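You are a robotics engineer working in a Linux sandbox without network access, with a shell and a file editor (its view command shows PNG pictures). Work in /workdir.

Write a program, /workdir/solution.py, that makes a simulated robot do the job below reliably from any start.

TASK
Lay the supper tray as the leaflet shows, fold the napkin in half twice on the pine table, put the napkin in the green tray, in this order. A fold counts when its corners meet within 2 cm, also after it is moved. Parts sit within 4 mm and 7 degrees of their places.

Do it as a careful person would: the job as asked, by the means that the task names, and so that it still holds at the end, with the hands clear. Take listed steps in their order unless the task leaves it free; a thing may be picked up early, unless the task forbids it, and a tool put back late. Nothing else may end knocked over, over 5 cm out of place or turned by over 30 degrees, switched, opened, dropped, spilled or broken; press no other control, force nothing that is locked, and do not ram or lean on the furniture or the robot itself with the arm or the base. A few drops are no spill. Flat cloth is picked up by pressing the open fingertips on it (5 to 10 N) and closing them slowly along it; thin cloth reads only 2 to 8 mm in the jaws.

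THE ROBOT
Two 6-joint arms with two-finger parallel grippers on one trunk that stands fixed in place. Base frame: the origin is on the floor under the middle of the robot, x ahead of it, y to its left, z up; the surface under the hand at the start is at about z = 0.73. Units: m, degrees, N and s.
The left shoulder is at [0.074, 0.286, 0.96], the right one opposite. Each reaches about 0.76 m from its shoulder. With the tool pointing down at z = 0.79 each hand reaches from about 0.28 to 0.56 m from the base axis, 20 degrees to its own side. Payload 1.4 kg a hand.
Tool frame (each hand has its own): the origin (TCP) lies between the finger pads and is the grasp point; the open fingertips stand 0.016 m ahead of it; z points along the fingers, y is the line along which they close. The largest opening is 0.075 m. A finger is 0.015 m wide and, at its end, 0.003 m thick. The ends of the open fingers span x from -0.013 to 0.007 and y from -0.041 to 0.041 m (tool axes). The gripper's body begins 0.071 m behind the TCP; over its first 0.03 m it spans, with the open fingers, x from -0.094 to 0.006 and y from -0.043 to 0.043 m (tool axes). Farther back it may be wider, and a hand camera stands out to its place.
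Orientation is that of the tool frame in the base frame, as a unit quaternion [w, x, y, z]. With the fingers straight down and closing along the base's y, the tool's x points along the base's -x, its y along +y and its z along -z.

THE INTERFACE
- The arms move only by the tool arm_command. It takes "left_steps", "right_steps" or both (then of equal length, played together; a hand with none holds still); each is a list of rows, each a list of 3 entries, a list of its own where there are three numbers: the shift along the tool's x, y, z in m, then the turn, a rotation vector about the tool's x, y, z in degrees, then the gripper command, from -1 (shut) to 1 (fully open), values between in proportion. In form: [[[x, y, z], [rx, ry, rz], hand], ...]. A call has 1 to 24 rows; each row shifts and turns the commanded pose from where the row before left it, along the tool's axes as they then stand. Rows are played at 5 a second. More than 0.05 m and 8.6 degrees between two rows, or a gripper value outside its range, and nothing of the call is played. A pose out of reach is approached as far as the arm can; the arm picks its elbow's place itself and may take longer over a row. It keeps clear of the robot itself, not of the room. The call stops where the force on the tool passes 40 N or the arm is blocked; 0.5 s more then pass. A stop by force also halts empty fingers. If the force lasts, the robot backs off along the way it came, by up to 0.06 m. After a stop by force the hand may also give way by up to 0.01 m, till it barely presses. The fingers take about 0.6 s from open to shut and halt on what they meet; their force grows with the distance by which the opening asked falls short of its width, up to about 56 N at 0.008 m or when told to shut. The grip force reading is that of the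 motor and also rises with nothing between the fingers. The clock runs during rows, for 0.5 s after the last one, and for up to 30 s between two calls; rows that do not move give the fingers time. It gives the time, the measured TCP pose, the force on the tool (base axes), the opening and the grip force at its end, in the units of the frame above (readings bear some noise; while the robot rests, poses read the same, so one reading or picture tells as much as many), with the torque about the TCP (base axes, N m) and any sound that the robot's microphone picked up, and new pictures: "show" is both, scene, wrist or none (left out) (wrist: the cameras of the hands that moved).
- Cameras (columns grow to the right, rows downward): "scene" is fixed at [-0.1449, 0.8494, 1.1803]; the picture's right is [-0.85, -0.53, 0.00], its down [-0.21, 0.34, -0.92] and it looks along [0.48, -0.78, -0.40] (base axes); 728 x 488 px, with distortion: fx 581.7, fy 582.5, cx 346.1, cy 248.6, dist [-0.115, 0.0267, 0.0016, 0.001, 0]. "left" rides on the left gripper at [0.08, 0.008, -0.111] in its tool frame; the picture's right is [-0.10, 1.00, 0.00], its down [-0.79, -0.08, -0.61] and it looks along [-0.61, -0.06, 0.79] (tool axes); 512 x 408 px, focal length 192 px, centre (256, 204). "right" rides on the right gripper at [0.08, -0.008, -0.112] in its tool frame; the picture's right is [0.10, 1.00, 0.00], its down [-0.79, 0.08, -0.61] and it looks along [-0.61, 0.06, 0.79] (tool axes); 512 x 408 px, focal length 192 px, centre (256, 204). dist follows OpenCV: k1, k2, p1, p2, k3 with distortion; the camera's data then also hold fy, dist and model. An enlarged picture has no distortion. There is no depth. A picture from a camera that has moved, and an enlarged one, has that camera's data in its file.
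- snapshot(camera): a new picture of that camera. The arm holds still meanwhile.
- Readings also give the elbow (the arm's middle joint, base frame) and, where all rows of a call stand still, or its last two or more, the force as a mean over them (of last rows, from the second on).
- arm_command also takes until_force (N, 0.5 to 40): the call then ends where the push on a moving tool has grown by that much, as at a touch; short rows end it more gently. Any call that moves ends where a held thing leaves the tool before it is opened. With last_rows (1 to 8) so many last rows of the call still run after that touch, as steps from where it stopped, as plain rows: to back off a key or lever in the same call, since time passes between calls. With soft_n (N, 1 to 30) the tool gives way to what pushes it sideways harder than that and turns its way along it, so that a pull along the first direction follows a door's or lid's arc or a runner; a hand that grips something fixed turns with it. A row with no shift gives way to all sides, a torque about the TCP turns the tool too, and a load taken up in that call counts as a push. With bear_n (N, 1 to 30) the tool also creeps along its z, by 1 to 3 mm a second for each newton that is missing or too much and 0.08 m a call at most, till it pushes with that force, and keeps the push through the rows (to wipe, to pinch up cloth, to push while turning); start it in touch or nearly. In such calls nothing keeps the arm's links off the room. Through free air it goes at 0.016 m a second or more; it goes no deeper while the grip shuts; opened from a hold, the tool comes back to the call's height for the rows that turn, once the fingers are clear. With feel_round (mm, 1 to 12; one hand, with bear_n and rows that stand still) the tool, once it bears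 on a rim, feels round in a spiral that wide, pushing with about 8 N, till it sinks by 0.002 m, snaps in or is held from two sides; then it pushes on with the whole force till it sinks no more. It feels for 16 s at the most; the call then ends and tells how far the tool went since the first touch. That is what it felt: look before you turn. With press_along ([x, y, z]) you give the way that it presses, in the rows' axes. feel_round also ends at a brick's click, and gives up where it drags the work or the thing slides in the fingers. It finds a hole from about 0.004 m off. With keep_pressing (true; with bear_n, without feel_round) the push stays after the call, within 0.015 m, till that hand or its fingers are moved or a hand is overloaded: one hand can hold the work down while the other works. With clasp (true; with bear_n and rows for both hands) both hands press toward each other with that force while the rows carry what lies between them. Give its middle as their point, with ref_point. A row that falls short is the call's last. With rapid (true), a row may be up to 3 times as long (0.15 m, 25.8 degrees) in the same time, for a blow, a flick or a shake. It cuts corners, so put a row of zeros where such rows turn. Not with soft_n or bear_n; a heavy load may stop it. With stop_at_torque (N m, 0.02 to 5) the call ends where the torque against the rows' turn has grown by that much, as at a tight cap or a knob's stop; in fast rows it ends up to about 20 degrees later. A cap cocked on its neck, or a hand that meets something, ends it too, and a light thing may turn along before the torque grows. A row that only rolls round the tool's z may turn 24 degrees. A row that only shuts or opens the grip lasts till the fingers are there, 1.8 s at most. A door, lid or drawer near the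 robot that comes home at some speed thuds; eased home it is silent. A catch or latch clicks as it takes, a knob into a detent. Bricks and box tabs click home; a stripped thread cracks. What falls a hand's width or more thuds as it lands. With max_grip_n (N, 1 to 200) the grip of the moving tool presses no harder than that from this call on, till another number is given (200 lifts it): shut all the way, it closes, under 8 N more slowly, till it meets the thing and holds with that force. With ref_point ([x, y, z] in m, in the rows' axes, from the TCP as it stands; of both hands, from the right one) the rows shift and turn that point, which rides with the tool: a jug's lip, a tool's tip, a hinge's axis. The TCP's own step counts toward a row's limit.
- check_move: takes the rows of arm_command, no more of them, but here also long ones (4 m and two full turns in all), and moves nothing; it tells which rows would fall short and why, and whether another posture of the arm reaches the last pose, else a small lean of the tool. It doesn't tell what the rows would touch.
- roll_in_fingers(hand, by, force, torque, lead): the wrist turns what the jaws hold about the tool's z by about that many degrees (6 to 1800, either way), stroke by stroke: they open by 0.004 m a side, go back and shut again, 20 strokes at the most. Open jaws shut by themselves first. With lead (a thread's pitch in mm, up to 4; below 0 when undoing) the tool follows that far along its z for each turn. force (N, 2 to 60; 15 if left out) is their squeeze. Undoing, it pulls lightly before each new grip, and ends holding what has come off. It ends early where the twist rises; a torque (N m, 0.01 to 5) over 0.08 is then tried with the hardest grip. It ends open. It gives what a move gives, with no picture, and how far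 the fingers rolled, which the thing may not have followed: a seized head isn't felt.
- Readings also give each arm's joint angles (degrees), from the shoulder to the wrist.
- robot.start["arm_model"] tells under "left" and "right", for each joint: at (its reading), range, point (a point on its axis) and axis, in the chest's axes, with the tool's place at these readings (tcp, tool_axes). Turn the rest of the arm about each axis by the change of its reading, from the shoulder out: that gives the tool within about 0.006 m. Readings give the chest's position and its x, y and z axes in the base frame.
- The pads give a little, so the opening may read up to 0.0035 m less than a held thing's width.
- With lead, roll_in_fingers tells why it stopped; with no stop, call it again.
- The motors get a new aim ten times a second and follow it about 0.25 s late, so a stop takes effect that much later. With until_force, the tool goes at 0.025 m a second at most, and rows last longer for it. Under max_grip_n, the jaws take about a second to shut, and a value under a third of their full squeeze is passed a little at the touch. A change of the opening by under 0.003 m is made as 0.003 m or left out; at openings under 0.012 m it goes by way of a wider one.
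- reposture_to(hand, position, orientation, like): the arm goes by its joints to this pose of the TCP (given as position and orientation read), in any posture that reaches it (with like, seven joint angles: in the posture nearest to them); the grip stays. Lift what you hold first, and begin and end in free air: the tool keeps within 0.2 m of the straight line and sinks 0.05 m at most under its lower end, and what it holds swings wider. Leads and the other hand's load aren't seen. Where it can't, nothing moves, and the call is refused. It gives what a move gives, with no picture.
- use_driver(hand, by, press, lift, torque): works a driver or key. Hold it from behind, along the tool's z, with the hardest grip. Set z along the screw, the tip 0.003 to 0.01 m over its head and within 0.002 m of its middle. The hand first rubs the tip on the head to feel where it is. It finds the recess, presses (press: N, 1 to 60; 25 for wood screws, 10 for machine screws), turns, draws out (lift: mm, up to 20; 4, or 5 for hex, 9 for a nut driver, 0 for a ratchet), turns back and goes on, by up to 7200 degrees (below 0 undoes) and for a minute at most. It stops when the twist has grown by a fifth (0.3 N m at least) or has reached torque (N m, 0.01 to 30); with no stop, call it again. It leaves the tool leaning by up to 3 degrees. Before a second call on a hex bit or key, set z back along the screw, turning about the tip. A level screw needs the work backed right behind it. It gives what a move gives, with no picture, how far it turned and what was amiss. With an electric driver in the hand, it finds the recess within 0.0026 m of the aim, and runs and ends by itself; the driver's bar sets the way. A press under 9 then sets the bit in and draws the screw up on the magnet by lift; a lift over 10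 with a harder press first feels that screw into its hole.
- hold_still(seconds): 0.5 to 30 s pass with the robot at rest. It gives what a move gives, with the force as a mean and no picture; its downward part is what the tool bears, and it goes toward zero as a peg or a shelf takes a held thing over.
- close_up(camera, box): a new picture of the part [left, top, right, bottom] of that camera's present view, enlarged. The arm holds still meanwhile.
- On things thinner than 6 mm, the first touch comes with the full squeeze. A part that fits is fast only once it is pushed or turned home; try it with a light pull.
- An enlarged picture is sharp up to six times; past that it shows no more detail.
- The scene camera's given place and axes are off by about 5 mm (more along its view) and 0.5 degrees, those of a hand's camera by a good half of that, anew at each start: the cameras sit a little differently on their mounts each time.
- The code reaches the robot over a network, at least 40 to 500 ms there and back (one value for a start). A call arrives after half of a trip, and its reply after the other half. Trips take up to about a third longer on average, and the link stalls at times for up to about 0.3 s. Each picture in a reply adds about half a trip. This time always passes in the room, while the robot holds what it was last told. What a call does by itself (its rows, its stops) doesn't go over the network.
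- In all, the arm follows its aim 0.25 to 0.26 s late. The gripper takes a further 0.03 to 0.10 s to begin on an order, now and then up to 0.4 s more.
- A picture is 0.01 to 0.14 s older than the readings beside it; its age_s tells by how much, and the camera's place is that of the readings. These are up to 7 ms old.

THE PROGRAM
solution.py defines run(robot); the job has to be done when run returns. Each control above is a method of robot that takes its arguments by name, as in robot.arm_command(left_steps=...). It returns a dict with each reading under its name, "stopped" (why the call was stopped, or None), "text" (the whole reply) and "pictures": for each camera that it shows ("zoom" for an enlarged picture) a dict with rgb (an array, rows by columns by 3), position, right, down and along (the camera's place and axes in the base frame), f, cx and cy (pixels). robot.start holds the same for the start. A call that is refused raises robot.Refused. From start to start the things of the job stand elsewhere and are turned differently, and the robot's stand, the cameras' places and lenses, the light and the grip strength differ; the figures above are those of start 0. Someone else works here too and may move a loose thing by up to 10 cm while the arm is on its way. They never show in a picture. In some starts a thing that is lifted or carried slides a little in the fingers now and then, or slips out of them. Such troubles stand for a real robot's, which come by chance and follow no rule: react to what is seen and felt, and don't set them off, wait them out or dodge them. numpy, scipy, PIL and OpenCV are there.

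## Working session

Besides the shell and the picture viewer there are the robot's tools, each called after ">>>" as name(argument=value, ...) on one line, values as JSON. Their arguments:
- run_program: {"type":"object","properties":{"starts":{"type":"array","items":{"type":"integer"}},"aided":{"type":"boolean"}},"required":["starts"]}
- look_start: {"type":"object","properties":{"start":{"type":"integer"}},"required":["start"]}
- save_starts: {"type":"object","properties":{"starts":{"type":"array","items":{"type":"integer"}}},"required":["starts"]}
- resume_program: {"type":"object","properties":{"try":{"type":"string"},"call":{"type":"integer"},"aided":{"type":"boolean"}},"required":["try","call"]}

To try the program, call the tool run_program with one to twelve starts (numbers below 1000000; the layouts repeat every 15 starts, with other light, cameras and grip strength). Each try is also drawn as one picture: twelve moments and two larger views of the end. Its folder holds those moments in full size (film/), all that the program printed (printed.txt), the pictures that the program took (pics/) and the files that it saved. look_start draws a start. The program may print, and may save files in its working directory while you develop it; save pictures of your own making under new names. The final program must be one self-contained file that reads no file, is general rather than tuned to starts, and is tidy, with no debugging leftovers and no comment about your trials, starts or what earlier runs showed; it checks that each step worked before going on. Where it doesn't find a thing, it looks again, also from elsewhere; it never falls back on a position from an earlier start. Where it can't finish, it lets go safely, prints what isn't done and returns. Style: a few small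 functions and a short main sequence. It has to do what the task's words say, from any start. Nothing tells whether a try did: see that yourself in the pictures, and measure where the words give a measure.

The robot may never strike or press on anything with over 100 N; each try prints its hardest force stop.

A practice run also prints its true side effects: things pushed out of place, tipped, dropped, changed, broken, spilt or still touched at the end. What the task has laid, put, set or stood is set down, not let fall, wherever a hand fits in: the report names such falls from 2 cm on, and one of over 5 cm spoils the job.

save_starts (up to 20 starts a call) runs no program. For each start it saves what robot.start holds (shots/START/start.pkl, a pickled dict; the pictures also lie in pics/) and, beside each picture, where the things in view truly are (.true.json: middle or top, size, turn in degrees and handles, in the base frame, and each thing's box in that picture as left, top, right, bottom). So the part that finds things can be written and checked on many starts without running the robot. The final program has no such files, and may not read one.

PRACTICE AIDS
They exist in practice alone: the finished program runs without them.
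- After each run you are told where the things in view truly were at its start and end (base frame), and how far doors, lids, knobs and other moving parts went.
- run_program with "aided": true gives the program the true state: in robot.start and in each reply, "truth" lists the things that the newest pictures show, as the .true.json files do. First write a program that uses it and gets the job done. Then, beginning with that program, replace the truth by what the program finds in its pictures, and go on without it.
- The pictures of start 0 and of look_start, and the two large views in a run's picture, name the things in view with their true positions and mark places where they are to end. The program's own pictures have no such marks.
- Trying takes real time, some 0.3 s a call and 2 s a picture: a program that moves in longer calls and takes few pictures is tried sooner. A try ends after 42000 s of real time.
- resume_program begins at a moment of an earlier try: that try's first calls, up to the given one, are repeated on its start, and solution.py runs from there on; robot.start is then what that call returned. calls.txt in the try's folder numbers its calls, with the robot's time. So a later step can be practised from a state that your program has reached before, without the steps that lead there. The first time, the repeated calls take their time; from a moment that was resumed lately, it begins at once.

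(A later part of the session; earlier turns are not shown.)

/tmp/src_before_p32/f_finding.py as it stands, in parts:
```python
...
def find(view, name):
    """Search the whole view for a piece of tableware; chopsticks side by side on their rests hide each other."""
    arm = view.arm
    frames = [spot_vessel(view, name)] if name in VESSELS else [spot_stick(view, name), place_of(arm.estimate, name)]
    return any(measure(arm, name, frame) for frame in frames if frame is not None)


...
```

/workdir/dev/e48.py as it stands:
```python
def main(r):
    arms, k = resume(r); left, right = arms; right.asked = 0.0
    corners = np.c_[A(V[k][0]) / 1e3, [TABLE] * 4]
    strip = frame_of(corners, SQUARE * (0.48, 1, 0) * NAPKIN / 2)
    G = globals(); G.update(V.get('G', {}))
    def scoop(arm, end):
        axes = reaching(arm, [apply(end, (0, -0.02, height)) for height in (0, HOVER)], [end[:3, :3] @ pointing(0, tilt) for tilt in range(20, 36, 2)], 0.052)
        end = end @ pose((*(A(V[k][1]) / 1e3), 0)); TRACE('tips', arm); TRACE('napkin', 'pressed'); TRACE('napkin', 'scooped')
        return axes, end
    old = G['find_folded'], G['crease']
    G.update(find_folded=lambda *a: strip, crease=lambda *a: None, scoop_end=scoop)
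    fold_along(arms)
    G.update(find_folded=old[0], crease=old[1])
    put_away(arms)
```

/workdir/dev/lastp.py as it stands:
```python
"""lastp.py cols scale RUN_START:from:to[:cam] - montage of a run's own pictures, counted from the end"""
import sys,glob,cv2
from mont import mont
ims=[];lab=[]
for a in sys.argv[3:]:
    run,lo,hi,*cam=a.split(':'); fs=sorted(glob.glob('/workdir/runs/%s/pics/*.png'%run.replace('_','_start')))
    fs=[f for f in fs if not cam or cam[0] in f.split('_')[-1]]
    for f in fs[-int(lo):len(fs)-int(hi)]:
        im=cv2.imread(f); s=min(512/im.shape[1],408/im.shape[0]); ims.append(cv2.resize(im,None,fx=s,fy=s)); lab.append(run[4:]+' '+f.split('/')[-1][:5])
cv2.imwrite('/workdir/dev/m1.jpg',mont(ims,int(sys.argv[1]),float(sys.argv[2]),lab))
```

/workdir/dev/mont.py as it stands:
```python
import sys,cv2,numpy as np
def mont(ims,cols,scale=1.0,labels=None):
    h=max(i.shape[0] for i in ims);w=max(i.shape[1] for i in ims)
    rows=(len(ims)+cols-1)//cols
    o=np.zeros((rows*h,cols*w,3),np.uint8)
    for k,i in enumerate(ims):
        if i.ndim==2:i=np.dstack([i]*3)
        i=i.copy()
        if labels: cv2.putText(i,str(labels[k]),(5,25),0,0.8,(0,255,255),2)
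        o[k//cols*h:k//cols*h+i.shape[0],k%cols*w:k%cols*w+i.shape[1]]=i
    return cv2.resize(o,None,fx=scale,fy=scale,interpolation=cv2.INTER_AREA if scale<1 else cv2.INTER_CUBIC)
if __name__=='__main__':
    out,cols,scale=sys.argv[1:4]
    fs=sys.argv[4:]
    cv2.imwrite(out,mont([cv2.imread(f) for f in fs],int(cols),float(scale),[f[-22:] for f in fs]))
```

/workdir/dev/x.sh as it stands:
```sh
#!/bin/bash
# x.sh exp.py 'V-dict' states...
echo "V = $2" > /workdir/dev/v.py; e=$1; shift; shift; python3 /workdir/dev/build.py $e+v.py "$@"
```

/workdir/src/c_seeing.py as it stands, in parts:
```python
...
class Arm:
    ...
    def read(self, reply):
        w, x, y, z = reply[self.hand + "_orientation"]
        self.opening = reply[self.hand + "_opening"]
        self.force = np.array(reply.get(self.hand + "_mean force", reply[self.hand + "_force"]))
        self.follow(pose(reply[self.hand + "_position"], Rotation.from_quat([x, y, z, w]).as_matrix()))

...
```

View /workdir/dev/m1.jpg

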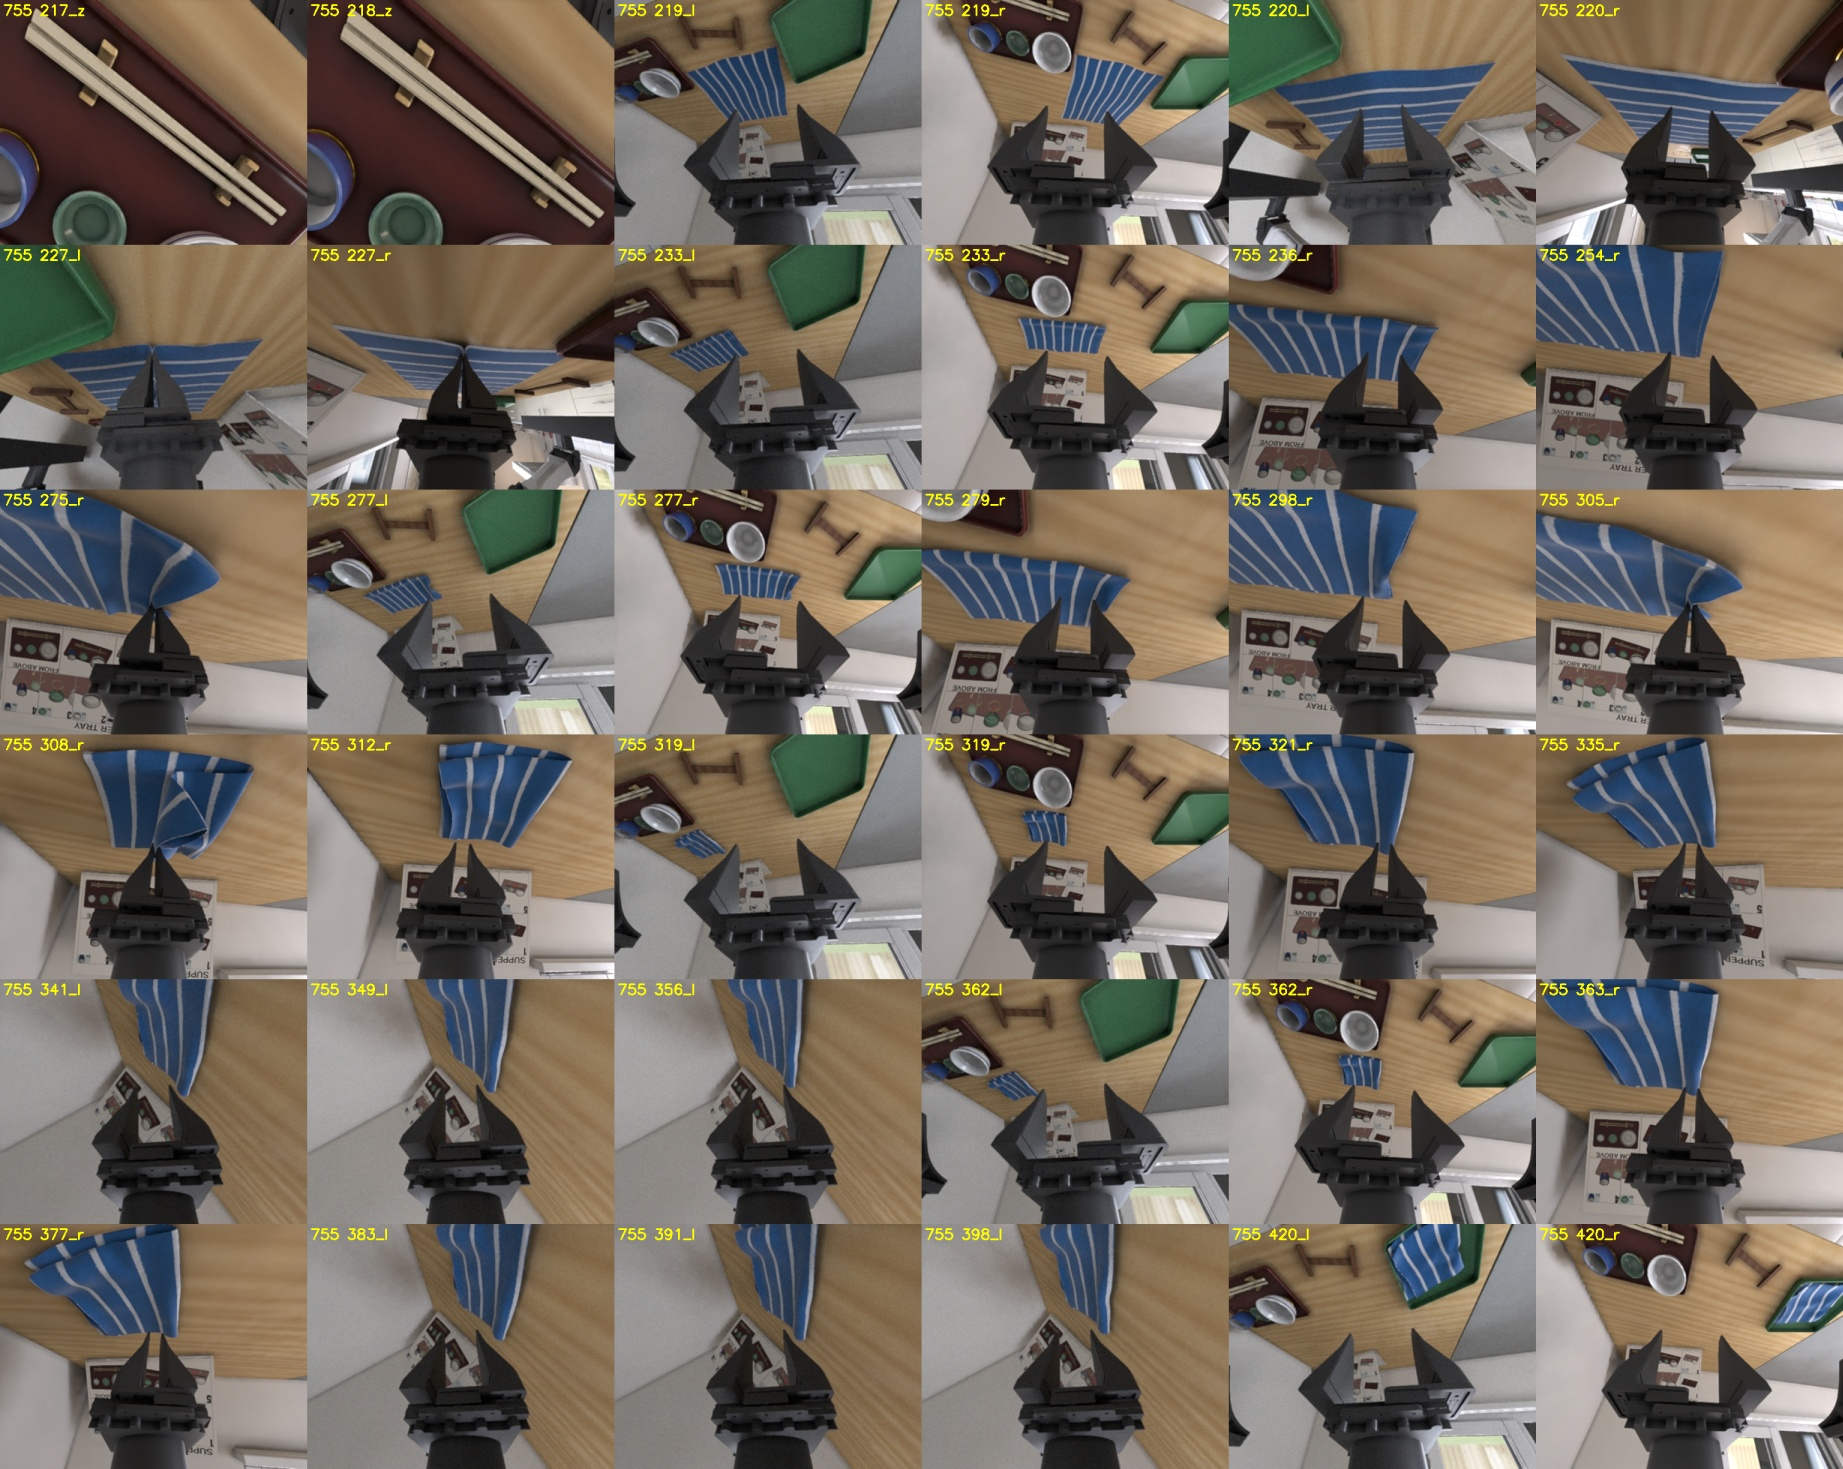

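```bash
cd /workdir; cat src/i_napkin.py src/h_touch.py
```

```text
# ---------------------------------------------------------------- spreading the napkin

# The napkin's corners in its own frame: far left, near left, near right, far right.
SQUARE = np.pad(rectangle(1, 1), ((0, 0), (0, 1)))


def cloth_points(masks, frame):
    """The points that the napkin covers, in a frame that lies on it or near it."""
    blue = ndimage.binary_opening(masks["cloth"])
    patches = ndimage.label(ndimage.binary_dilation(blue, iterations=5))[0]
    nearness = np.exp(-np.sum((GRID[blue] - frame[:2, 3]) ** 2, axis=1) / 0.25 ** 2) * (masks["blue"][blue] + 0.25)
    if nearness.sum() < 100:
        raise Failed("the napkin is not in sight")
    weights = np.bincount(patches[blue], nearness)
    blue &= (weights > 0.3 * weights.max())[patches]
    striped = ndimage.binary_dilation(blue, np.ones((1, 9))) & (masks["cloth"] | masks["white"])
    return (GRID[striped] - frame[:2, 3]) @ frame[:2, :2]


def expect_napkin(arms, near):
    arms[0].estimate.reset("napkin", near, [0.1] * 3)


def find_napkin(arms):
    """The napkin's corners, and which of them lie clear of other things."""
    estimate, masks, corners = arms[0].estimate, overview(arms), []
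    near = flat_pose(*estimate.get("napkin")[:2])
    near = near @ flat_pose(0, 0, 0, (cv2.minAreaRect(np.float32(cloth_points(masks, near)))[2] + 45) % 90 - 45)
    points = np.pad(cloth_points(masks, near), ((0, 0), (0, 1)))
    for way in SQUARE:
        around = points[np.linalg.norm(points - points[np.argmax(points @ way)], axis=1) < 0.025]
        corners.append(way * ((way * around).max(axis=0) + 0.0015))    # blur rounds the corner off
    corners = apply(near, corners)
    clear = box_gaps(estimate, corners + 0.01 * UP, ["green tray", "stand"]) > 0.003
    TRACE("corners", corners, clear)  # DEV
    return corners, clear


def frame_of(corners, model, weights=(1, 1, 1, 1)):
    """The level frame in which the model's corners come nearest to these."""
    middles = [np.average(points, axis=0, weights=weights) for points in (corners, model)]
    seen, own = ((points - middle) @ (1, 1j, 0) for points, middle in zip((corners, model), middles))
    return flat_pose(*middles[0], np.angle(np.sum(weights * seen * own.conj()), deg=True)) @ pose(-middles[1])


def free_place(estimate, half, gaps, wish, strain):
    """The frame near the wish where a rectangle keeps these gaps with least strain; how much it beats the wish."""
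    def cost(middles, yaw):
        total = 0.002 * np.sum((middles - wish[:2, 3]) ** 2, axis=1) + strain(middles, yaw)
        for name in gaps.keys() & estimate.slots.keys():
            other = estimate.where(name)
            axes = np.c_[flat_pose(0, 0, 0, yaw)[:2, :2], other[:2, :2]]
            apart = np.abs((middles - other[:2, 3]) @ axes) - np.abs(axes.T @ axes) @ np.r_[half, BOXES[name].half]
            total += np.maximum(gaps[name] - apart.max(axis=1), 0) ** 2 + 9 * np.minimum(apart.max(axis=1), 0) ** 2
        return np.sqrt(total.min()), *middles[total.argmin()], yaw

    nearby = GRID[np.abs(GRID - wish[:2, 3]).max(axis=2) < 0.15]
    least, x, y, yaw = min(cost(nearby, yaw) for yaw in range(-20, 26))
    return flat_pose(x, y, TABLE, yaw), cost(wish[None, :2, 3], yaw_of(wish[:3, 0]))[0] - least


def place_for_napkin(estimate, wish):
    """Where the open napkin has most room, and how much that place beats the wish."""
    def strain(middles, yaw):
        return (0.0009 * yaw) ** 2 + 0.4 * np.maximum(middles[:, 0] - 0.552, 0) ** 2

    gaps = {"green tray": 0.018, "tray": 0.002, "stand": 0.006, "leaflet": 0.012}
    return free_place(estimate, (NAPKIN / 2, NAPKIN / 2), gaps, wish, strain)


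def make_room(arms):
    """If the napkin would have to lean on the green tray's wall, push that tray 2 cm aside from within."""
    left, estimate = arms[0], arms[0].estimate
    green, place = estimate.where("green tray"), place_for_napkin(estimate, flat_pose(*estimate.get("napkin")[:2]))[0]
    if box_gaps(estimate, apply(place, [(-0.06, NAPKIN / 2, 0)]), ["green tray"])[0] < 0.008:
        points = apply(green, [(0, 0.065, 0.09), (0, 0.065, 0.017), (0, 0.13, 0.017)])
        axes = reaching(left, points, [green[:3, :3] @ pointing(0, tilt) for tilt in (5, 15, -5, 25)], 0)
        skim(left, [tips_at(point, axes) for point in points], 0.0)
        pushed = (tip(left) - green[:3, 3]) @ green[:3, 1] - 0.097
        TRACE("NOTE pushed", round(pushed * 1e3, 1))  # DEV
        estimate.put("green tray", green @ pose(pushed * LEFT), ON_TABLE)
        move({left: [shifted(left.tool(), (0, -0.015, height)) for height in (0, 0.07)]}, step=0.015)


def pull(ways):
    """Press each hand's fingertips on the cloth and draw it along one of that hand's ways, from begin to end."""
    starts, shifts, force = {}, {}, 5
    for arm, own in ways.items():
        choices = [([begin, end, begin + HOVER * UP, end + HOVER * UP],
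                    pointing(yaw_of(end - arm.chain.points[0]) + arm.side * aside, tilt))
                   for begin, end in own for aside in (0, 30) for tilt in (15, 5, 25, 35, 45)]
        (begin, end, *_), axes = easiest(arm, choices, 0.014)
        # The soft joints trail by some millimetres.
        starts[arm], shifts[arm] = tips_at(begin + CLOTH * UP, axes), end - begin + 0.007 * unit(end - begin)
    shares = np.linspace(0, 1, 3 + int(max(map(np.linalg.norm, shifts.values())) / 0.008))[1:]
    hover(starts, 0.014)
    press(starts, force)
    # Going ahead before going aside clears the tray's corner.
    stroke({arm: [(shifted(starts[arm], shift * share ** np.array([0.8, 1.5, 1])), arm.asked, force)
                  for share in shares] for arm, shift in shifts.items()})
    ease_off({arm: shifted(starts[arm], shift) for arm, shift in shifts.items()}, 0.008, 0.025, HOVER)


def stretch(arms, corners, place, pair):
    """Draw a left and a right corner of the napkin to where they belong when it lies flat in this place."""
    ways = {}
    for arm, i in zip(arms, pair):
        shift = apply(place, SQUARE[i] * NAPKIN / 2) - corners[i]
        spots = [corners[i] - place[:3, :3] @ (SQUARE[i] * (inset, 0.028, 0)) for inset in (0.028, 0.05, 0.075, 0.11)]
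        ways[arm] = [(spot, spot + share * shift) for share in (1, 0.6) for spot in spots]
    pull(ways)


def slide(arms, frame, place):
    """Draw the flat napkin from one place to the other; each hand leads its side, as pushed cloth rucks up."""
    ways = {}
    for arm, sides in zip(arms, ((0.09, 0.06), (-0.13,))):
        ahead = (place - frame)[0] @ (0, sides[0], 0, 1) > -0.001
        ways[arm] = [(apply(frame, (x, y, 0)), apply(place, (x, y, 0)))
                     for x in ((0.06, 0.09, 0.03, 0) if ahead else (-0.07, -0.04, 0)) for y in sides]
    pull(ways)


def free_corner(arm, corner):
    """Free a corner that is caught in the green tray's wall: pinch it short, and lever the fingers against the rim."""
    foot, wide, hardest, freed = pose(corner, arm.estimate.where("green tray")[:3, :3]), 0.052, 0.0, False

    def beside_wall(gap, opening, lean=-3):    # this lean puts the load on the finger that gathers
        return foot @ finger_at(np.array([0.014, -gap, CLOTH]), leaned(pointing(0, 10), -LEFT, lean), LEFT, opening)

    hover({arm: beside_wall(0.015, wide)}, wide)
    press({arm: beside_wall(0.015, wide)}, 7)
    stroke({arm: [(beside_wall(0.002 + 0.15 * width, width), width, 7 if width > 0.01 else 2)
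                  for width in [*np.linspace(wide, 0.016, 8)[1:], 0.008, 0, 0]]})
    TRACE("NOTE corner", arm.opening)  # DEV
    TRACE("tips", arm)  # DEV
    for torque in np.clip(np.arange(0, 3.6, 0.2), 0.7, 3):
        lean, gap = -np.degrees(np.arcsin(arm.tool()[:3, 2] @ foot[:3, 1])), (corner - tip(arm)) @ foot[:3, 1]
        if lean > 63 or not 0.001 < arm.opening < 0.004:
            break
        levering = bearing(arm, beside_wall(gap, 0, lean + 3), 10, -torque * foot[:3, 0])
        reply = play({arm: [(levering, 0.0)] * 2}, rapid=True)
        felt = reply[arm.hand + "_wrist_torque"] @ foot[:3, 0]
        hardest, freed = max(hardest, felt), felt < hardest - 0.35 or (gap > 0.045 and max(hardest, felt) < 0.3)
        TRACE("NOTE lever", torque, round(lean, 1), arm.opening, round(gap * 1e3), round(felt, 2), round((tip(arm)[2] - TABLE) * 1e3), reply['left_force'], reply['stopped'])  # DEV
        if reply["stopped"] or freed:
            break
    arm.load, gap = 0.0, 0.04 if freed else 0.018
    move({arm: [shifted(arm.tool(), (0, -0.022 * freed, 0.008))]})
    press({arm: beside_wall(gap, 0)}, 7)
    TRACE("tips", arm)  # DEV
    # Gathering in reverse leaves no pleat.
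    stroke({arm: [(beside_wall(gap, width), width, 7) for width in np.linspace(0, wide, 8)[1:]]})
    ease_off({arm: beside_wall(gap, wide)}, 0.01, 0.025, HOVER)
    TRACE("tips", arm)  # DEV
    TRACE("caught")  # DEV


def spread_napkin(arms, rucked=False):
    """Draw the napkin flat and clear of the other things; its frame."""
    estimate, model, corners, caught = arms[0].estimate, SQUARE * NAPKIN / 2, np.zeros((4, 3)), False
    for pulls in range(10):
        before, (corners, clear) = corners, find_napkin(arms)
        frame = frame_of(corners, model, clear + 0.05)
        place, gain = place_for_napkin(estimate, frame)
        touching = box_gaps(estimate, corners, ["green tray"]) < 0.003
        stayed = touching & (np.linalg.norm(corners - before, axis=1) < 0.006)
        slack, *pair = max((clear[i] * clear[j] * (np.linalg.norm(model[i] - model[j])
                                                   - np.linalg.norm(corners[i] - corners[j])), i, j)
                           for i, j in itertools.product((0, 1), (2, 3)))
        # A corner that merely lies beside the wall lets the rest of the napkin come to its place.
        caught = stayed.any() and (caught or gain + slack > 0.022)
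        TRACE("NOTE spread", np.round(difference(frame, place)[[0, 1, 5]] * [1e3, 1e3, 57.3]), "gain", round(gain * 1e3), "slack", round(slack * 1e3), pair, "caught" * int(caught))  # DEV
        if caught:
            free_corner(arms[0], corners[stayed][0])
        elif slack > 0.013 + 0.002 * pulls or (rucked and not pulls):
            stretch(arms, corners, place, pair)
        elif gain > 0.01 + 0.001 * pulls or (touching & ~stayed).any():
            slide(arms, frame, place)
        else:
            return frame
        if touching.any():    # a caught corner drags the tray along
            estimate.put("green tray", estimate.where("green tray"), ON_TABLE)
    raise Failed("the napkin does not come to lie flat and free")


# ---------------------------------------------------------------- touching the cloth

STIFFNESS = np.array([80, 80, 80, 11, 10, 10])    # of the joints, in N m for each radian


def tip(arm):
    return apply(arm.tool(), (0, 0, TIP))


def bearing(arm, target, force, torque=0.0):
    """The command under which the fingertips, held up at this pose, press straight down with that force."""
    joints = arm.joints_for(target)[0]
    jacobian = arm.chain.forward(joints + arm.estimate.get(arm.hand)[:6])[1]
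    torques = jacobian.T @ np.r_[-force * UP, torque + np.cross(TIP * target[:3, 2], -force * UP)]
    give = difference(arm.chain.forward(joints)[0], arm.chain.forward(joints + torques / STIFFNESS)[0])
    return advanced(arm.reading_for(target), give)


def stroke(plans, **options):
    """Lead each arm through its rows of (pose, opening, downward force)."""
    for arm, plan in plans.items():
        for target, _, _ in plan:
            arm.check_reach(target)
    for arm, plan in plans.items():
        arm.load = max(arm.load, *(force for _, _, force in plan))
    reply = play({arm: [(bearing(arm, target, force), opening) for target, opening, force in plan]
                  for arm, plan in plans.items()}, **options)
    if reply["stopped"]:
        raise Failed(f"a stroke was stopped: {reply['stopped']}")
    for arm, plan in plans.items():
        arm.load = plan[-1][2]
    return reply


def feel_height(arm, height):
    """Take in that the fingertips rest this high above the table."""
    def residuals(mean):
        return (apply(arm.tool(mean=mean), (0, 0, TIP))[2:] - TABLE - height) / 0.0006
    arm.estimate.update(residuals, [arm.hand, arm.slack], 12)


def ease_of(arm, target, opening):
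    """1 where the joints and the hand's body have room to spare at this pose, 0 or less where they have none."""
    hand = hand_points(opening)
    body = apply(target, hand[hand[:, 2] < -0.03])
    gap = min(clearance(arm.estimate, body), box_gaps(arm.estimate, body, BOXES).min(), body[:, 2].min() - TABLE)
    return min(arm.room(target) / 22, gap / 0.01, 1)


def easiest(arm, choices, opening):
    """Of these choices of fingertip points and tool axes, the first that is reached about as easily as any."""
    merits = []
    for points, axes in choices:
        merits.append(min(ease_of(arm, tips_at(point, axes), opening) for point in points))
        if merits[-1] == 1:
            break
    TRACE("reaching", arm.hand, i := int(np.argmax(np.array(merits) >= 0.75 * max(merits))), round(merits[i], 2))  # DEV
    if max(merits) < 0.1:
        raise Failed("the napkin is out of reach")
    return next(choice for choice, merit in zip(choices, merits) if merit >= 0.75 * max(merits))


def reaching(arm, points, choices, opening):
    """Which of these tool axes suit all the points."""
    return easiest(arm, [(points, axes) for axes in choices], opening)[1]


def hover(targets, opening):
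    """Bring the hands above these poses; what each sees from there."""
    roomy = all(arm.room(shifted(target, 0.07 * UP)) > 0 for arm, target in targets.items())
    reply = move({arm: [shifted(target, height * UP) for height in [0.07] * roomy + [HOVER]]
                  for arm, target in targets.items()}, opening=opening, show="wrist")
    return {arm: look(arm, reply) for arm in targets}


def skim(arm, way, opening):
    """Go down from the first of these poses to the second, and slowly on through the others."""
    move({arm: way[:1]}, opening=opening)
    move({arm: way[1:2]}, step=0.012)
    steer({arm: way[1]})
    move({arm: way[2:]}, step=0.008)


def press(targets, force):
    """Set the fingertips down at these poses and let them bear on the table."""
    above = {arm: shifted(target, 0.022 * UP) for arm, target in targets.items()}
    for _ in range(3):
        move({arm: [above[arm]] for arm in targets}, step=0.02, max_grip_n=200)
        TRACE("NOTE above", *[np.round(difference(above[arm], arm.tool())[:3] * 1e3) for arm in targets])  # DEV
        if max(np.linalg.norm(difference(arm.tool(), above[arm])[:3]) for arm in targets) < 0.009:
            break
    else:
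        raise Failed("a hand does not follow its commands")
    stages = list(zip((0.012, 0.005, 0, 0, 0, 0), np.array([0, 0, 0, 1, 2, 3]) * force / 3))
    stroke({arm: [(shifted(target, height * UP), arm.asked, load) for height, load in stages]
            for arm, target in targets.items()})
    TRACE("drift", "press", targets)  # DEV


def ease_off(targets, *heights):
    """Take the load off the fingertips, which press at these poses, and raise them."""
    TRACE("drift", "ease", targets)  # DEV
    stroke({arm: [(target, arm.asked, arm.load / 2)]
            + [(shifted(target, height * UP), arm.asked, 0) for height in (0, *heights)]
            for arm, target in targets.items()})


def shut(arms, height, shift=0.0, **options):
    """Shut the jaws on the gathered cloth, with the fingertips clear of the table so that they draw no more in.

    The hand moves by the shift meanwhile, which keeps one finger from dragging the top layer.
    """
    shares = (0.25, 0.5, 0.75, 1, 1) if np.any(shift) else (1 / 3, 2 / 3, 1)
    if max(abs(tip(arm)[2] - TABLE - height) for arm in arms) > 0.0015:
        steer({arm: shifted(arm.tool(), (TABLE + height - tip(arm)[2]) * UP) for arm in arms})
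    reply = play({arm: [(shifted(arm.aim, share * shift), (1 - share) * arm.asked) for share in shares]
                  for arm in arms}, **options)
    TRACE("HELD", [round(a.opening * 1e3, 1) for a in arms], [float(round((tip(a)[2] - TABLE) * 1e3, 1)) for a in arms])  # DEV
    return reply


def check_held(arms):
    if min(arm.opening for arm in arms) < 0.0004:
        raise Failed("the napkin is not in the fingers")
```

```bash
cd /workdir/dev; python3 lastp.py 6 0.6 137_745:26:0; sed -n '225,262p' ../runs/137_start755/calls.txt | cut -c1-330
```

```text
225 263.1 s arm_command
226 264.9 s arm_command
227 266.9 s arm_command
228 268.2 s arm_command
229 269.8 s arm_command
230 271.2 s arm_command
231 271.9 s arm_command
232 272.9 s arm_command
233 275.0 s arm_command
234 276.0 s arm_command
235 276.7 s arm_command
236 277.5 s arm_command
237 279.1 s arm_command
238 280.0 s arm_command
239 280.8 s arm_command
240 281.6 s arm_command
241 283.1 s arm_command
242 283.2 s snapshot
243 285.1 s arm_command
244 288.1 s arm_command
245 289.7 s arm_command
246 292.9 s arm_command
247 294.1 s arm_command
248 294.8 s arm_command
249 296.6 s arm_command
250 298.2 s arm_command
251 299.1 s arm_command
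252 299.8 s arm_command
253 301.6 s arm_command
254 303.2 s arm_command
255 304.2 s arm_command
256 305.0 s arm_command
257 306.8 s arm_command
258 308.4 s arm_command
259 309.1 s arm_command
260 309.9 s arm_command
261 311.7 s arm_command
262 313.3 s arm_command
```

View /workdir/dev/m1.jpg

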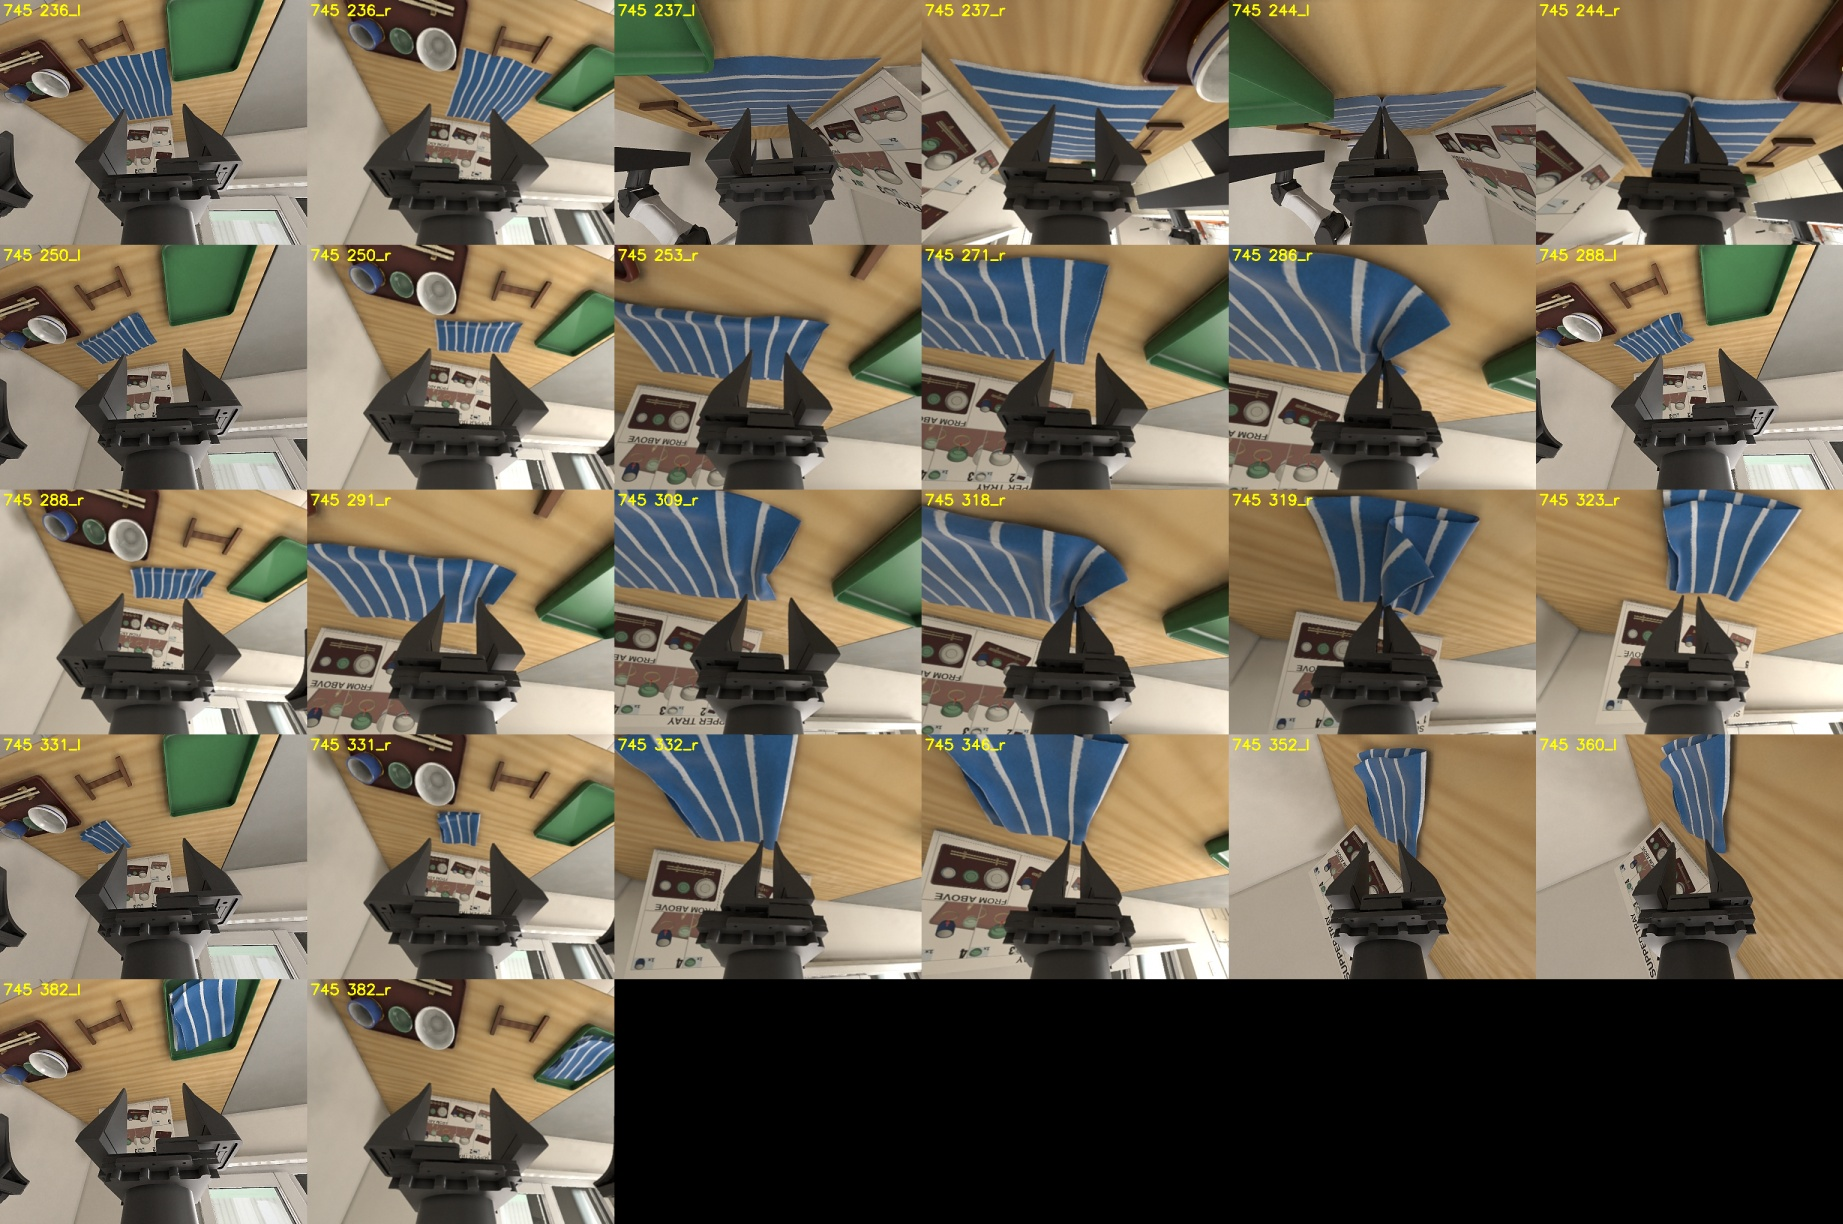

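```bash
cd /workdir/dev; cat > t177.py <<'E'
import glob,re,itertools,numpy as np
n=0
for f in sorted(glob.glob('/workdir/runs/*_start*/out.txt')):
    run=int(f.split('/')[-2][:3]); s=int(f.split('start')[1].split('/')[0])
    t=open(f,errors='ignore').read()
    if run<85 or 'napkin scooped' not in t: continue
    n+=1
    if 'unjam' not in t: continue
    out={}
    for key in ('FOLD2','TRAY'):
        m=re.findall(r'napkin %s (\[\[.*\]\])'%key,t)
        if m:
            c=np.array(eval(m[-1]))*1e3; out[key]=round(max(np.linalg.norm(a-b) for a,b in itertools.combinations(c,2)),1)
    i=t.index('unjam'); r=re.findall(r'reaching right (\d+) (\S+)',t[i:t.find('surplus',i)])
    r0=re.findall(r'reaching right (\d+) (\S+)',t[:i])[-1]
    print(run,s,'L%d'%(s%15),'unjam',re.findall(r'unjam (\S+)',t),'scoops',t.count('napkin scooped'),'scoop reach',r0,'carry',[x[1] for x in r][:5],out,re.findall(r'Trying again.*',t))
print(n)
E
python3 t177.py; grep -n "def room" -A14 ../src/*.py; grep -n "def leaned" -A6 ../src/*.py; grep -n "def pointing" -A8 ../src/*.py; grep -n "^HOVER" ../src/*.py; cat v47.py v48.py e47.py
```

```text
98 347 L2 unjam ['1.8'] scoops 2 scoop reach ('0', '1') carry ['1', '1', '1', '1', '1'] {'FOLD2': np.float64(20.1), 'TRAY': np.float64(18.3)} []
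98 349 L4 unjam ['1.9'] scoops 1 scoop reach ('0', '1') carry ['1', '1', '1', '1', '1'] {} ['Trying again: the napkin does not come to lie flat and free', "Trying again: the napkin's corners do not meet", "Trying again: the napkin's corners do not meet", "Trying again: the napkin's corners do not meet"]
99 383 L8 unjam ['2.1'] scoops 1 scoop reach ('0', '1') carry ['1', '1', '1', '1', '1'] {'FOLD2': np.float64(41.0), 'TRAY': np.float64(47.4)} []
105 433 L13 unjam ['1.5'] scoops 2 scoop reach ('0', '1') carry ['1', '1', '1', '1', '1'] {'FOLD2': np.float64(64.0), 'TRAY': np.float64(67.5)} ['Trying again: the fingers do not get hold of the fold']
105 436 L1 unjam ['2.0'] scoops 1 scoop reach ('0', '1') carry ['1', '1', '1', '1', '1'] {'FOLD2': np.float64(9.2), 'TRAY': np.float64(12.4)} []
105 440 L5 unjam ['2.4'] scoops 1 scoop reach ('2', '1') carry ['1', '1', '1', '1', '1'] {'FOLD2': np.float64(13.0), 'TRAY': np.float64(15.2)} []
105 442 L7 unjam ['1.8'] scoops 2 scoop reach ('1', '1') carry ['1', '1', '1', '1', '1'] {'FOLD2': np.float64(18.4), 'TRAY': np.float64(18.7)} []
106 422 L2 unjam ['2.4'] scoops 1 scoop reach ('0', '1') carry ['1', '1', '1', '1', '1'] {'FOLD2': np.float64(32.4), 'TRAY': np.float64(33.0)} []
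106 433 L13 unjam ['2.0'] scoops 1 scoop reach ('0', '1') carry ['1', '1', '1', '1', '1'] {'FOLD2': np.float64(9.3), 'TRAY': np.float64(11.0)} []
115 427 L7 unjam ['2.4'] scoops 2 scoop reach ('2', '0.94') carry ['1', '1', '1', '1', '1'] {'FOLD2': np.float64(20.7), 'TRAY': np.float64(23.7)} []
115 544 L4 unjam ['2.1'] scoops 1 scoop reach ('0', '1') carry ['1', '1', '1', '1', '1'] {'FOLD2': np.float64(13.1), 'TRAY': np.float64(11.6)} []
115 604 L4 unjam ['2.6'] scoops 1 scoop reach ('0', '1') carry ['1', '1', '1', '1', '1'] {'FOLD2': np.float64(35.2), 'TRAY': np.float64(35.6)} ['Trying again: a pose is out of reach']
115 619 L4 unjam ['5.6', '2.0'] scoops 5 scoop reach ('0', '1') carry ['1', '1', '1', '1', '1'] {'FOLD2': np.float64(46.6), 'TRAY': np.float64(76.5)} ['Trying again: the fingers do not hold the two layers neatly']
115 634 L4 unjam ['2.2'] scoops 2 scoop reach ('0', '1') carry ['1', '1', '1', '1', '1'] {'FOLD2': np.float64(33.0), 'TRAY': np.float64(37.0)} []
122 653 L8 unjam ['2.2'] scoops 1 scoop reach ('0', '1') carry ['1', '1', '1', '1', '1'] {'FOLD2': np.float64(9.0), 'TRAY': np.float64(13.5)} []
122 654 L9 unjam ['3.3'] scoops 1 scoop reach ('2', '1') carry ['1', '1', '1', '1', '1'] {'FOLD2': np.float64(20.4), 'TRAY': np.float64(22.6)} []
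133 709 L4 unjam ['3.7'] scoops 1 scoop reach ('0', '1') carry ['1', '1', '1', '1', '1'] {'FOLD2': np.float64(11.7), 'TRAY': np.float64(7.0)} []
133 714 L9 unjam ['3.8'] scoops 1 scoop reach ('1', '1') carry ['1', '1', '1', '1', '1'] {'FOLD2': np.float64(14.5), 'TRAY': np.float64(18.0)} []
135 710 L5 unjam ['3.7'] scoops 1 scoop reach ('1', '1') carry ['1', '1', '1', '1', '1'] {'FOLD2': np.float64(15.6), 'TRAY': np.float64(25.2)} []
139
../src/c_seeing.py:69:    def room(self, target):
../src/c_seeing.py-70-        """Degrees left to the nearest joint limit, or to a stretched elbow; below 0 out of reach."""
../src/c_seeing.py-71-        joints, miss = self.joints_for(target)
../src/c_seeing.py-72-        if miss > 1e-3:
../src/c_seeing.py-73-            return -90.0
../src/c_seeing.py-74-        low, high = self.chain.limits.T
../src/c_seeing.py-75-        return np.degrees(min(*(joints - low), *(high - joints), 2 * (self.bend(joints) - STRETCHED)))
../src/c_seeing.py-76-
../src/c_seeing.py-77-    def nearer(self, target, by):
../src/c_seeing.py-78-        return shifted(target, by * unit((self.chain.points[0] - target[:3, 3]) * (1, 1, 0)))
../src/c_seeing.py-79-
../src/c_seeing.py-80-    def check_reach(self, target):
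../src/c_seeing.py-81-        if self.room(target) < 0 and self.room(self.nearer(target, 0.012)) < 0:
../src/c_seeing.py-82-            raise Failed("a pose is out of reach")
../src/c_seeing.py-83-
../src/a_base.py:96:def leaned(rotation, toward, degrees):
../src/a_base.py-97-    return turn(np.cross(toward, UP) * np.radians(degrees)) @ rotation
../src/a_base.py-98-
../src/a_base.py-99-
../src/a_base.py-100-def circle(radius, count=48):
../src/a_base.py-101-    angles = np.linspace(0, 2 * np.pi, count, endpoint=False)
../src/a_base.py-102-    return radius * np.c_[np.cos(angles), np.sin(angles), np.zeros(count)]
../src/a_base.py:82:def pointing(yaw, tilt=0.0, roll=0.0):
../src/a_base.py-83-    """Tool axes with the fingers leaning from straight down: by tilt toward yaw, by roll to the left of it."""
../src/a_base.py-84-    return Rotation.from_euler("ZXY", [yaw, roll, 180 - tilt], degrees=True).as_matrix()
../src/a_base.py-85-
../src/a_base.py-86-
../src/a_base.py-87-def tips_at(point, rotation):
../src/a_base.py-88-    return pose(point - TIP * rotation[:, 2], rotation)
../src/a_base.py-89-
../src/a_base.py-90-
../src/f_finding.py:3:HOVER = 0.05
"""sets up e47 for RUN_START ...: resume just before the first scoop"""
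import sys,re,subprocess
V={};S=[]
for run in sys.argv[1:]:
    t=open('/workdir/runs/%s/out.txt'%run.replace('_','_start')).read(); t=t[:t.index('napkin pressed')]
    i=t.rindex('napkin FOLD1'); V[int(run[4:])]=eval(re.findall(r'corners (\[\[.*?\]\])',t[:i])[-1])
    S.append('%s:%s'%(run,re.findall(r'\n#(\d+) t=',t)[-1]))
print(S); subprocess.run(['/workdir/dev/x.sh','e47.py',repr(V),*S])
"""v48.py 'dict of globals' RUN_START ...: resume right after the (last) scoop, through put-away"""
import sys,re,subprocess
V={'G':eval(sys.argv[1])};S=[]
for run in sys.argv[2:]:
    t=open('/workdir/runs/%s/out.txt'%run.replace('_','_start')).read(); t=t[:t.rindex('napkin scooped',0,t.index('napkin FOLD2'))]
    i=t.rindex('napkin FOLD1'); c=eval(re.findall(r'corners (\[\[.*?\]\])',t[:i])[-1]); e=[(int(x),int(y)) for x,y in re.findall(r'NOTE end (-?\d+) (-?\d+)\n',t[i:])]
    V[int(run[4:])]=(c,(e[0][0],sum(y for x,y in e)))
    S.append('%s:%s'%(run,re.findall(r'\n#(\d+) t=',t)[-1]))
print(S); subprocess.run(['/workdir/dev/x.sh','e48.py',repr(V),*S])
def main(r):
    arms, k = resume(r); left, right = arms
    corners = np.c_[A(V[k]) / 1e3, [TABLE] * 4]
    strip = frame_of(corners, SQUARE * (0.48, 1, 0) * NAPKIN / 2)
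    G = globals(); old = G['find_folded'], G['crease']
    G.update(find_folded=lambda *a: strip, crease=lambda *a: None)
    fold_along(arms)
    G.update(find_folded=old[0], crease=old[1])
    edge = find_folded(arms, (0.48, 0.51), 0.05) @ pose(NAPKIN / 4 * LEFT)
    TRACE('napkin', 'FOLD2')
```

```bash
cd /workdir; cat src/d_moving.py
```

```text
# ---------------------------------------------------------------- moving

PLAY = np.radians(0.45)    # how far a joint at rest may lag behind its command


def row(begin, end, opening):
    step = np.linalg.inv(begin) @ end
    return [step[:3, 3].tolist(), np.degrees(turn_of(step[:3, :3])).tolist(),
            float(np.clip(2 * opening / WIDE - 1, -1, 1))]


def allowed(arm, path, opening):
    """Whether the arm can pass through these poses, with a little to spare toward the robot's body."""
    if min(map(arm.room, path)) < 1:
        return False
    readings = [arm.aim] + [arm.reading_for(shifted(target, (-0.005, 0, 0))) for target in path]
    steps = [row(a, b, opening) for a, b in zip(readings, readings[1:])]
    return "fall short" not in arm.robot.check_move(**{arm.hand + "_steps": steps})["text"]


def play(rows, show="none", **options):
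    """Send each arm's rows of (reading, opening); the reply to the last call."""
    count = max(map(len, rows.values()))
    for first in range(0, count, 24):
        steps, before = {}, {arm: (arm.aim, arm.asked) for arm in rows}
        for arm, own in rows.items():
            for reading, arm.asked in own[first:first + 24]:
                reading = arm.drawn_in(reading)
                steps.setdefault(arm.hand + "_steps", []).append(row(arm.aim, reading, arm.asked))
                arm.aim = reading
        try:
            reply = arm.robot.arm_command(**steps, show=show if first + 24 >= count else "none", **options)
        except arm.robot.Refused as refusal:
            for arm in rows:
                arm.aim, arm.asked = before[arm]
            raise Failed(f"a move was refused: {refusal}") from None
        reply["stopped"] = reply["stopped"] or next((key for key in reply if "out of reach" in key), None)
        for arm in rows:
            arm.read(reply)
            jacobian = arm.chain.forward(arm.joints)[1]
            lag = np.clip(np.linalg.pinv(jacobian) @ difference(arm.reading, arm.aim), -PLAY, PLAY)
            if reply["stopped"]:
                arm.aim, arm.load = arm.reading, 0.0
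            elif not arm.load:
                arm.aim = advanced(arm.reading, jacobian @ lag)
        if reply["stopped"]:
            break
    return reply


def move(paths, step=0.03, opening=None, **options):
    """Lead each arm through its poses, the arms in step with each other; the opening is for the last leg."""
    rows, stations = {arm: [(arm.aim, None)] for arm in paths}, list(zip(*paths.values()))
    for targets in stations:
        for arm, target in zip(paths, targets):
            arm.check_reach(target)
        legs = {arm: (rows[arm][-1][0], difference(rows[arm][-1][0], arm.reading_for(target)))
                for arm, target in zip(paths, targets)}
        count = 1 + int(max(max(np.linalg.norm(way[:3]) / step, np.linalg.norm(way[3:]) / 0.14)
                            for _, way in legs.values()))
        for arm, (begin, way) in legs.items():
            jaws = opening if opening is not None and targets is stations[-1] else arm.asked
            rows[arm] += [(advanced(begin, way * (i + 1) / count), jaws) for i in range(count)]
    settling = 3 if "show" in options else 0    # a picture is older than its readings
    reply = play({arm: own[1:] + settling * own[-1:] for arm, own in rows.items()}, **options)
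    if reply["stopped"] and "until_force" not in options:
        raise Failed(f"a move was stopped: {reply['stopped']}")
    return reply


def grip(arms, opening, count=1, **options):
    return play({arm: [(arm.aim, value) for value in np.linspace(arm.asked, opening, count + 1)[1:]]
                 for arm in arms}, **options)


def holding(arm):
    return arm.asked < 0.001 < arm.opening


def steer(targets):
    """A short move, reckoned from where the hands have got to, which makes up for the joints' friction."""
    errors = {arm: difference(arm.tool(), target) for arm, target in targets.items()}
    count = 1 + int(max(np.linalg.norm(error * [1, 1, 1, 0.1, 0.1, 0.1]) for error in errors.values()) / 0.007)
    reply = play({arm: [(advanced(arm.aim, error * (i + 1) / count), arm.asked) for i in range(count)]
                  for arm, error in errors.items()})
    TRACE("steer", *[np.round(difference(t, a.tool())[:3] * 1e3, 1) for a, t in targets.items()])  # DEV
    if reply["stopped"]:
        raise Failed(f"a move was stopped: {reply['stopped']}")


def glance(arm, around=None):
    """A new picture from this hand: all of its view, or enlarged to just hold the points."""
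    if around is None:
        return View(arm, arm.robot.snapshot(camera=arm.hand)["pictures"][arm.hand])
    lens = arm.robot.start["pictures"][arm.hand]
    size = np.array(lens["rgb"].shape[1::-1])
    local = apply(np.linalg.inv(arm.tool() @ arm.camera_in_tool()), around)
    pixels = lens["f"] * local[:, :2] / np.maximum(local[:, 2:], 1e-3) + [lens["cx"], lens["cy"]]
    low = np.clip(pixels.min(axis=0), 0, size - 64)
    box = np.r_[low, np.clip(pixels.max(axis=0), low + 64, size)]
    return View(arm, arm.robot.close_up(camera=arm.hand, box=[int(v) for v in box])["pictures"]["zoom"])
```

>>> save_starts(starts=[745,755])

```text
shots/745: start.pkl, pics/000_scene.true.json, pics/000_right.true.json, pics/000_left.true.json
shots/755: start.pkl, pics/000_scene.true.json, pics/000_right.true.json, pics/000_left.true.json
```

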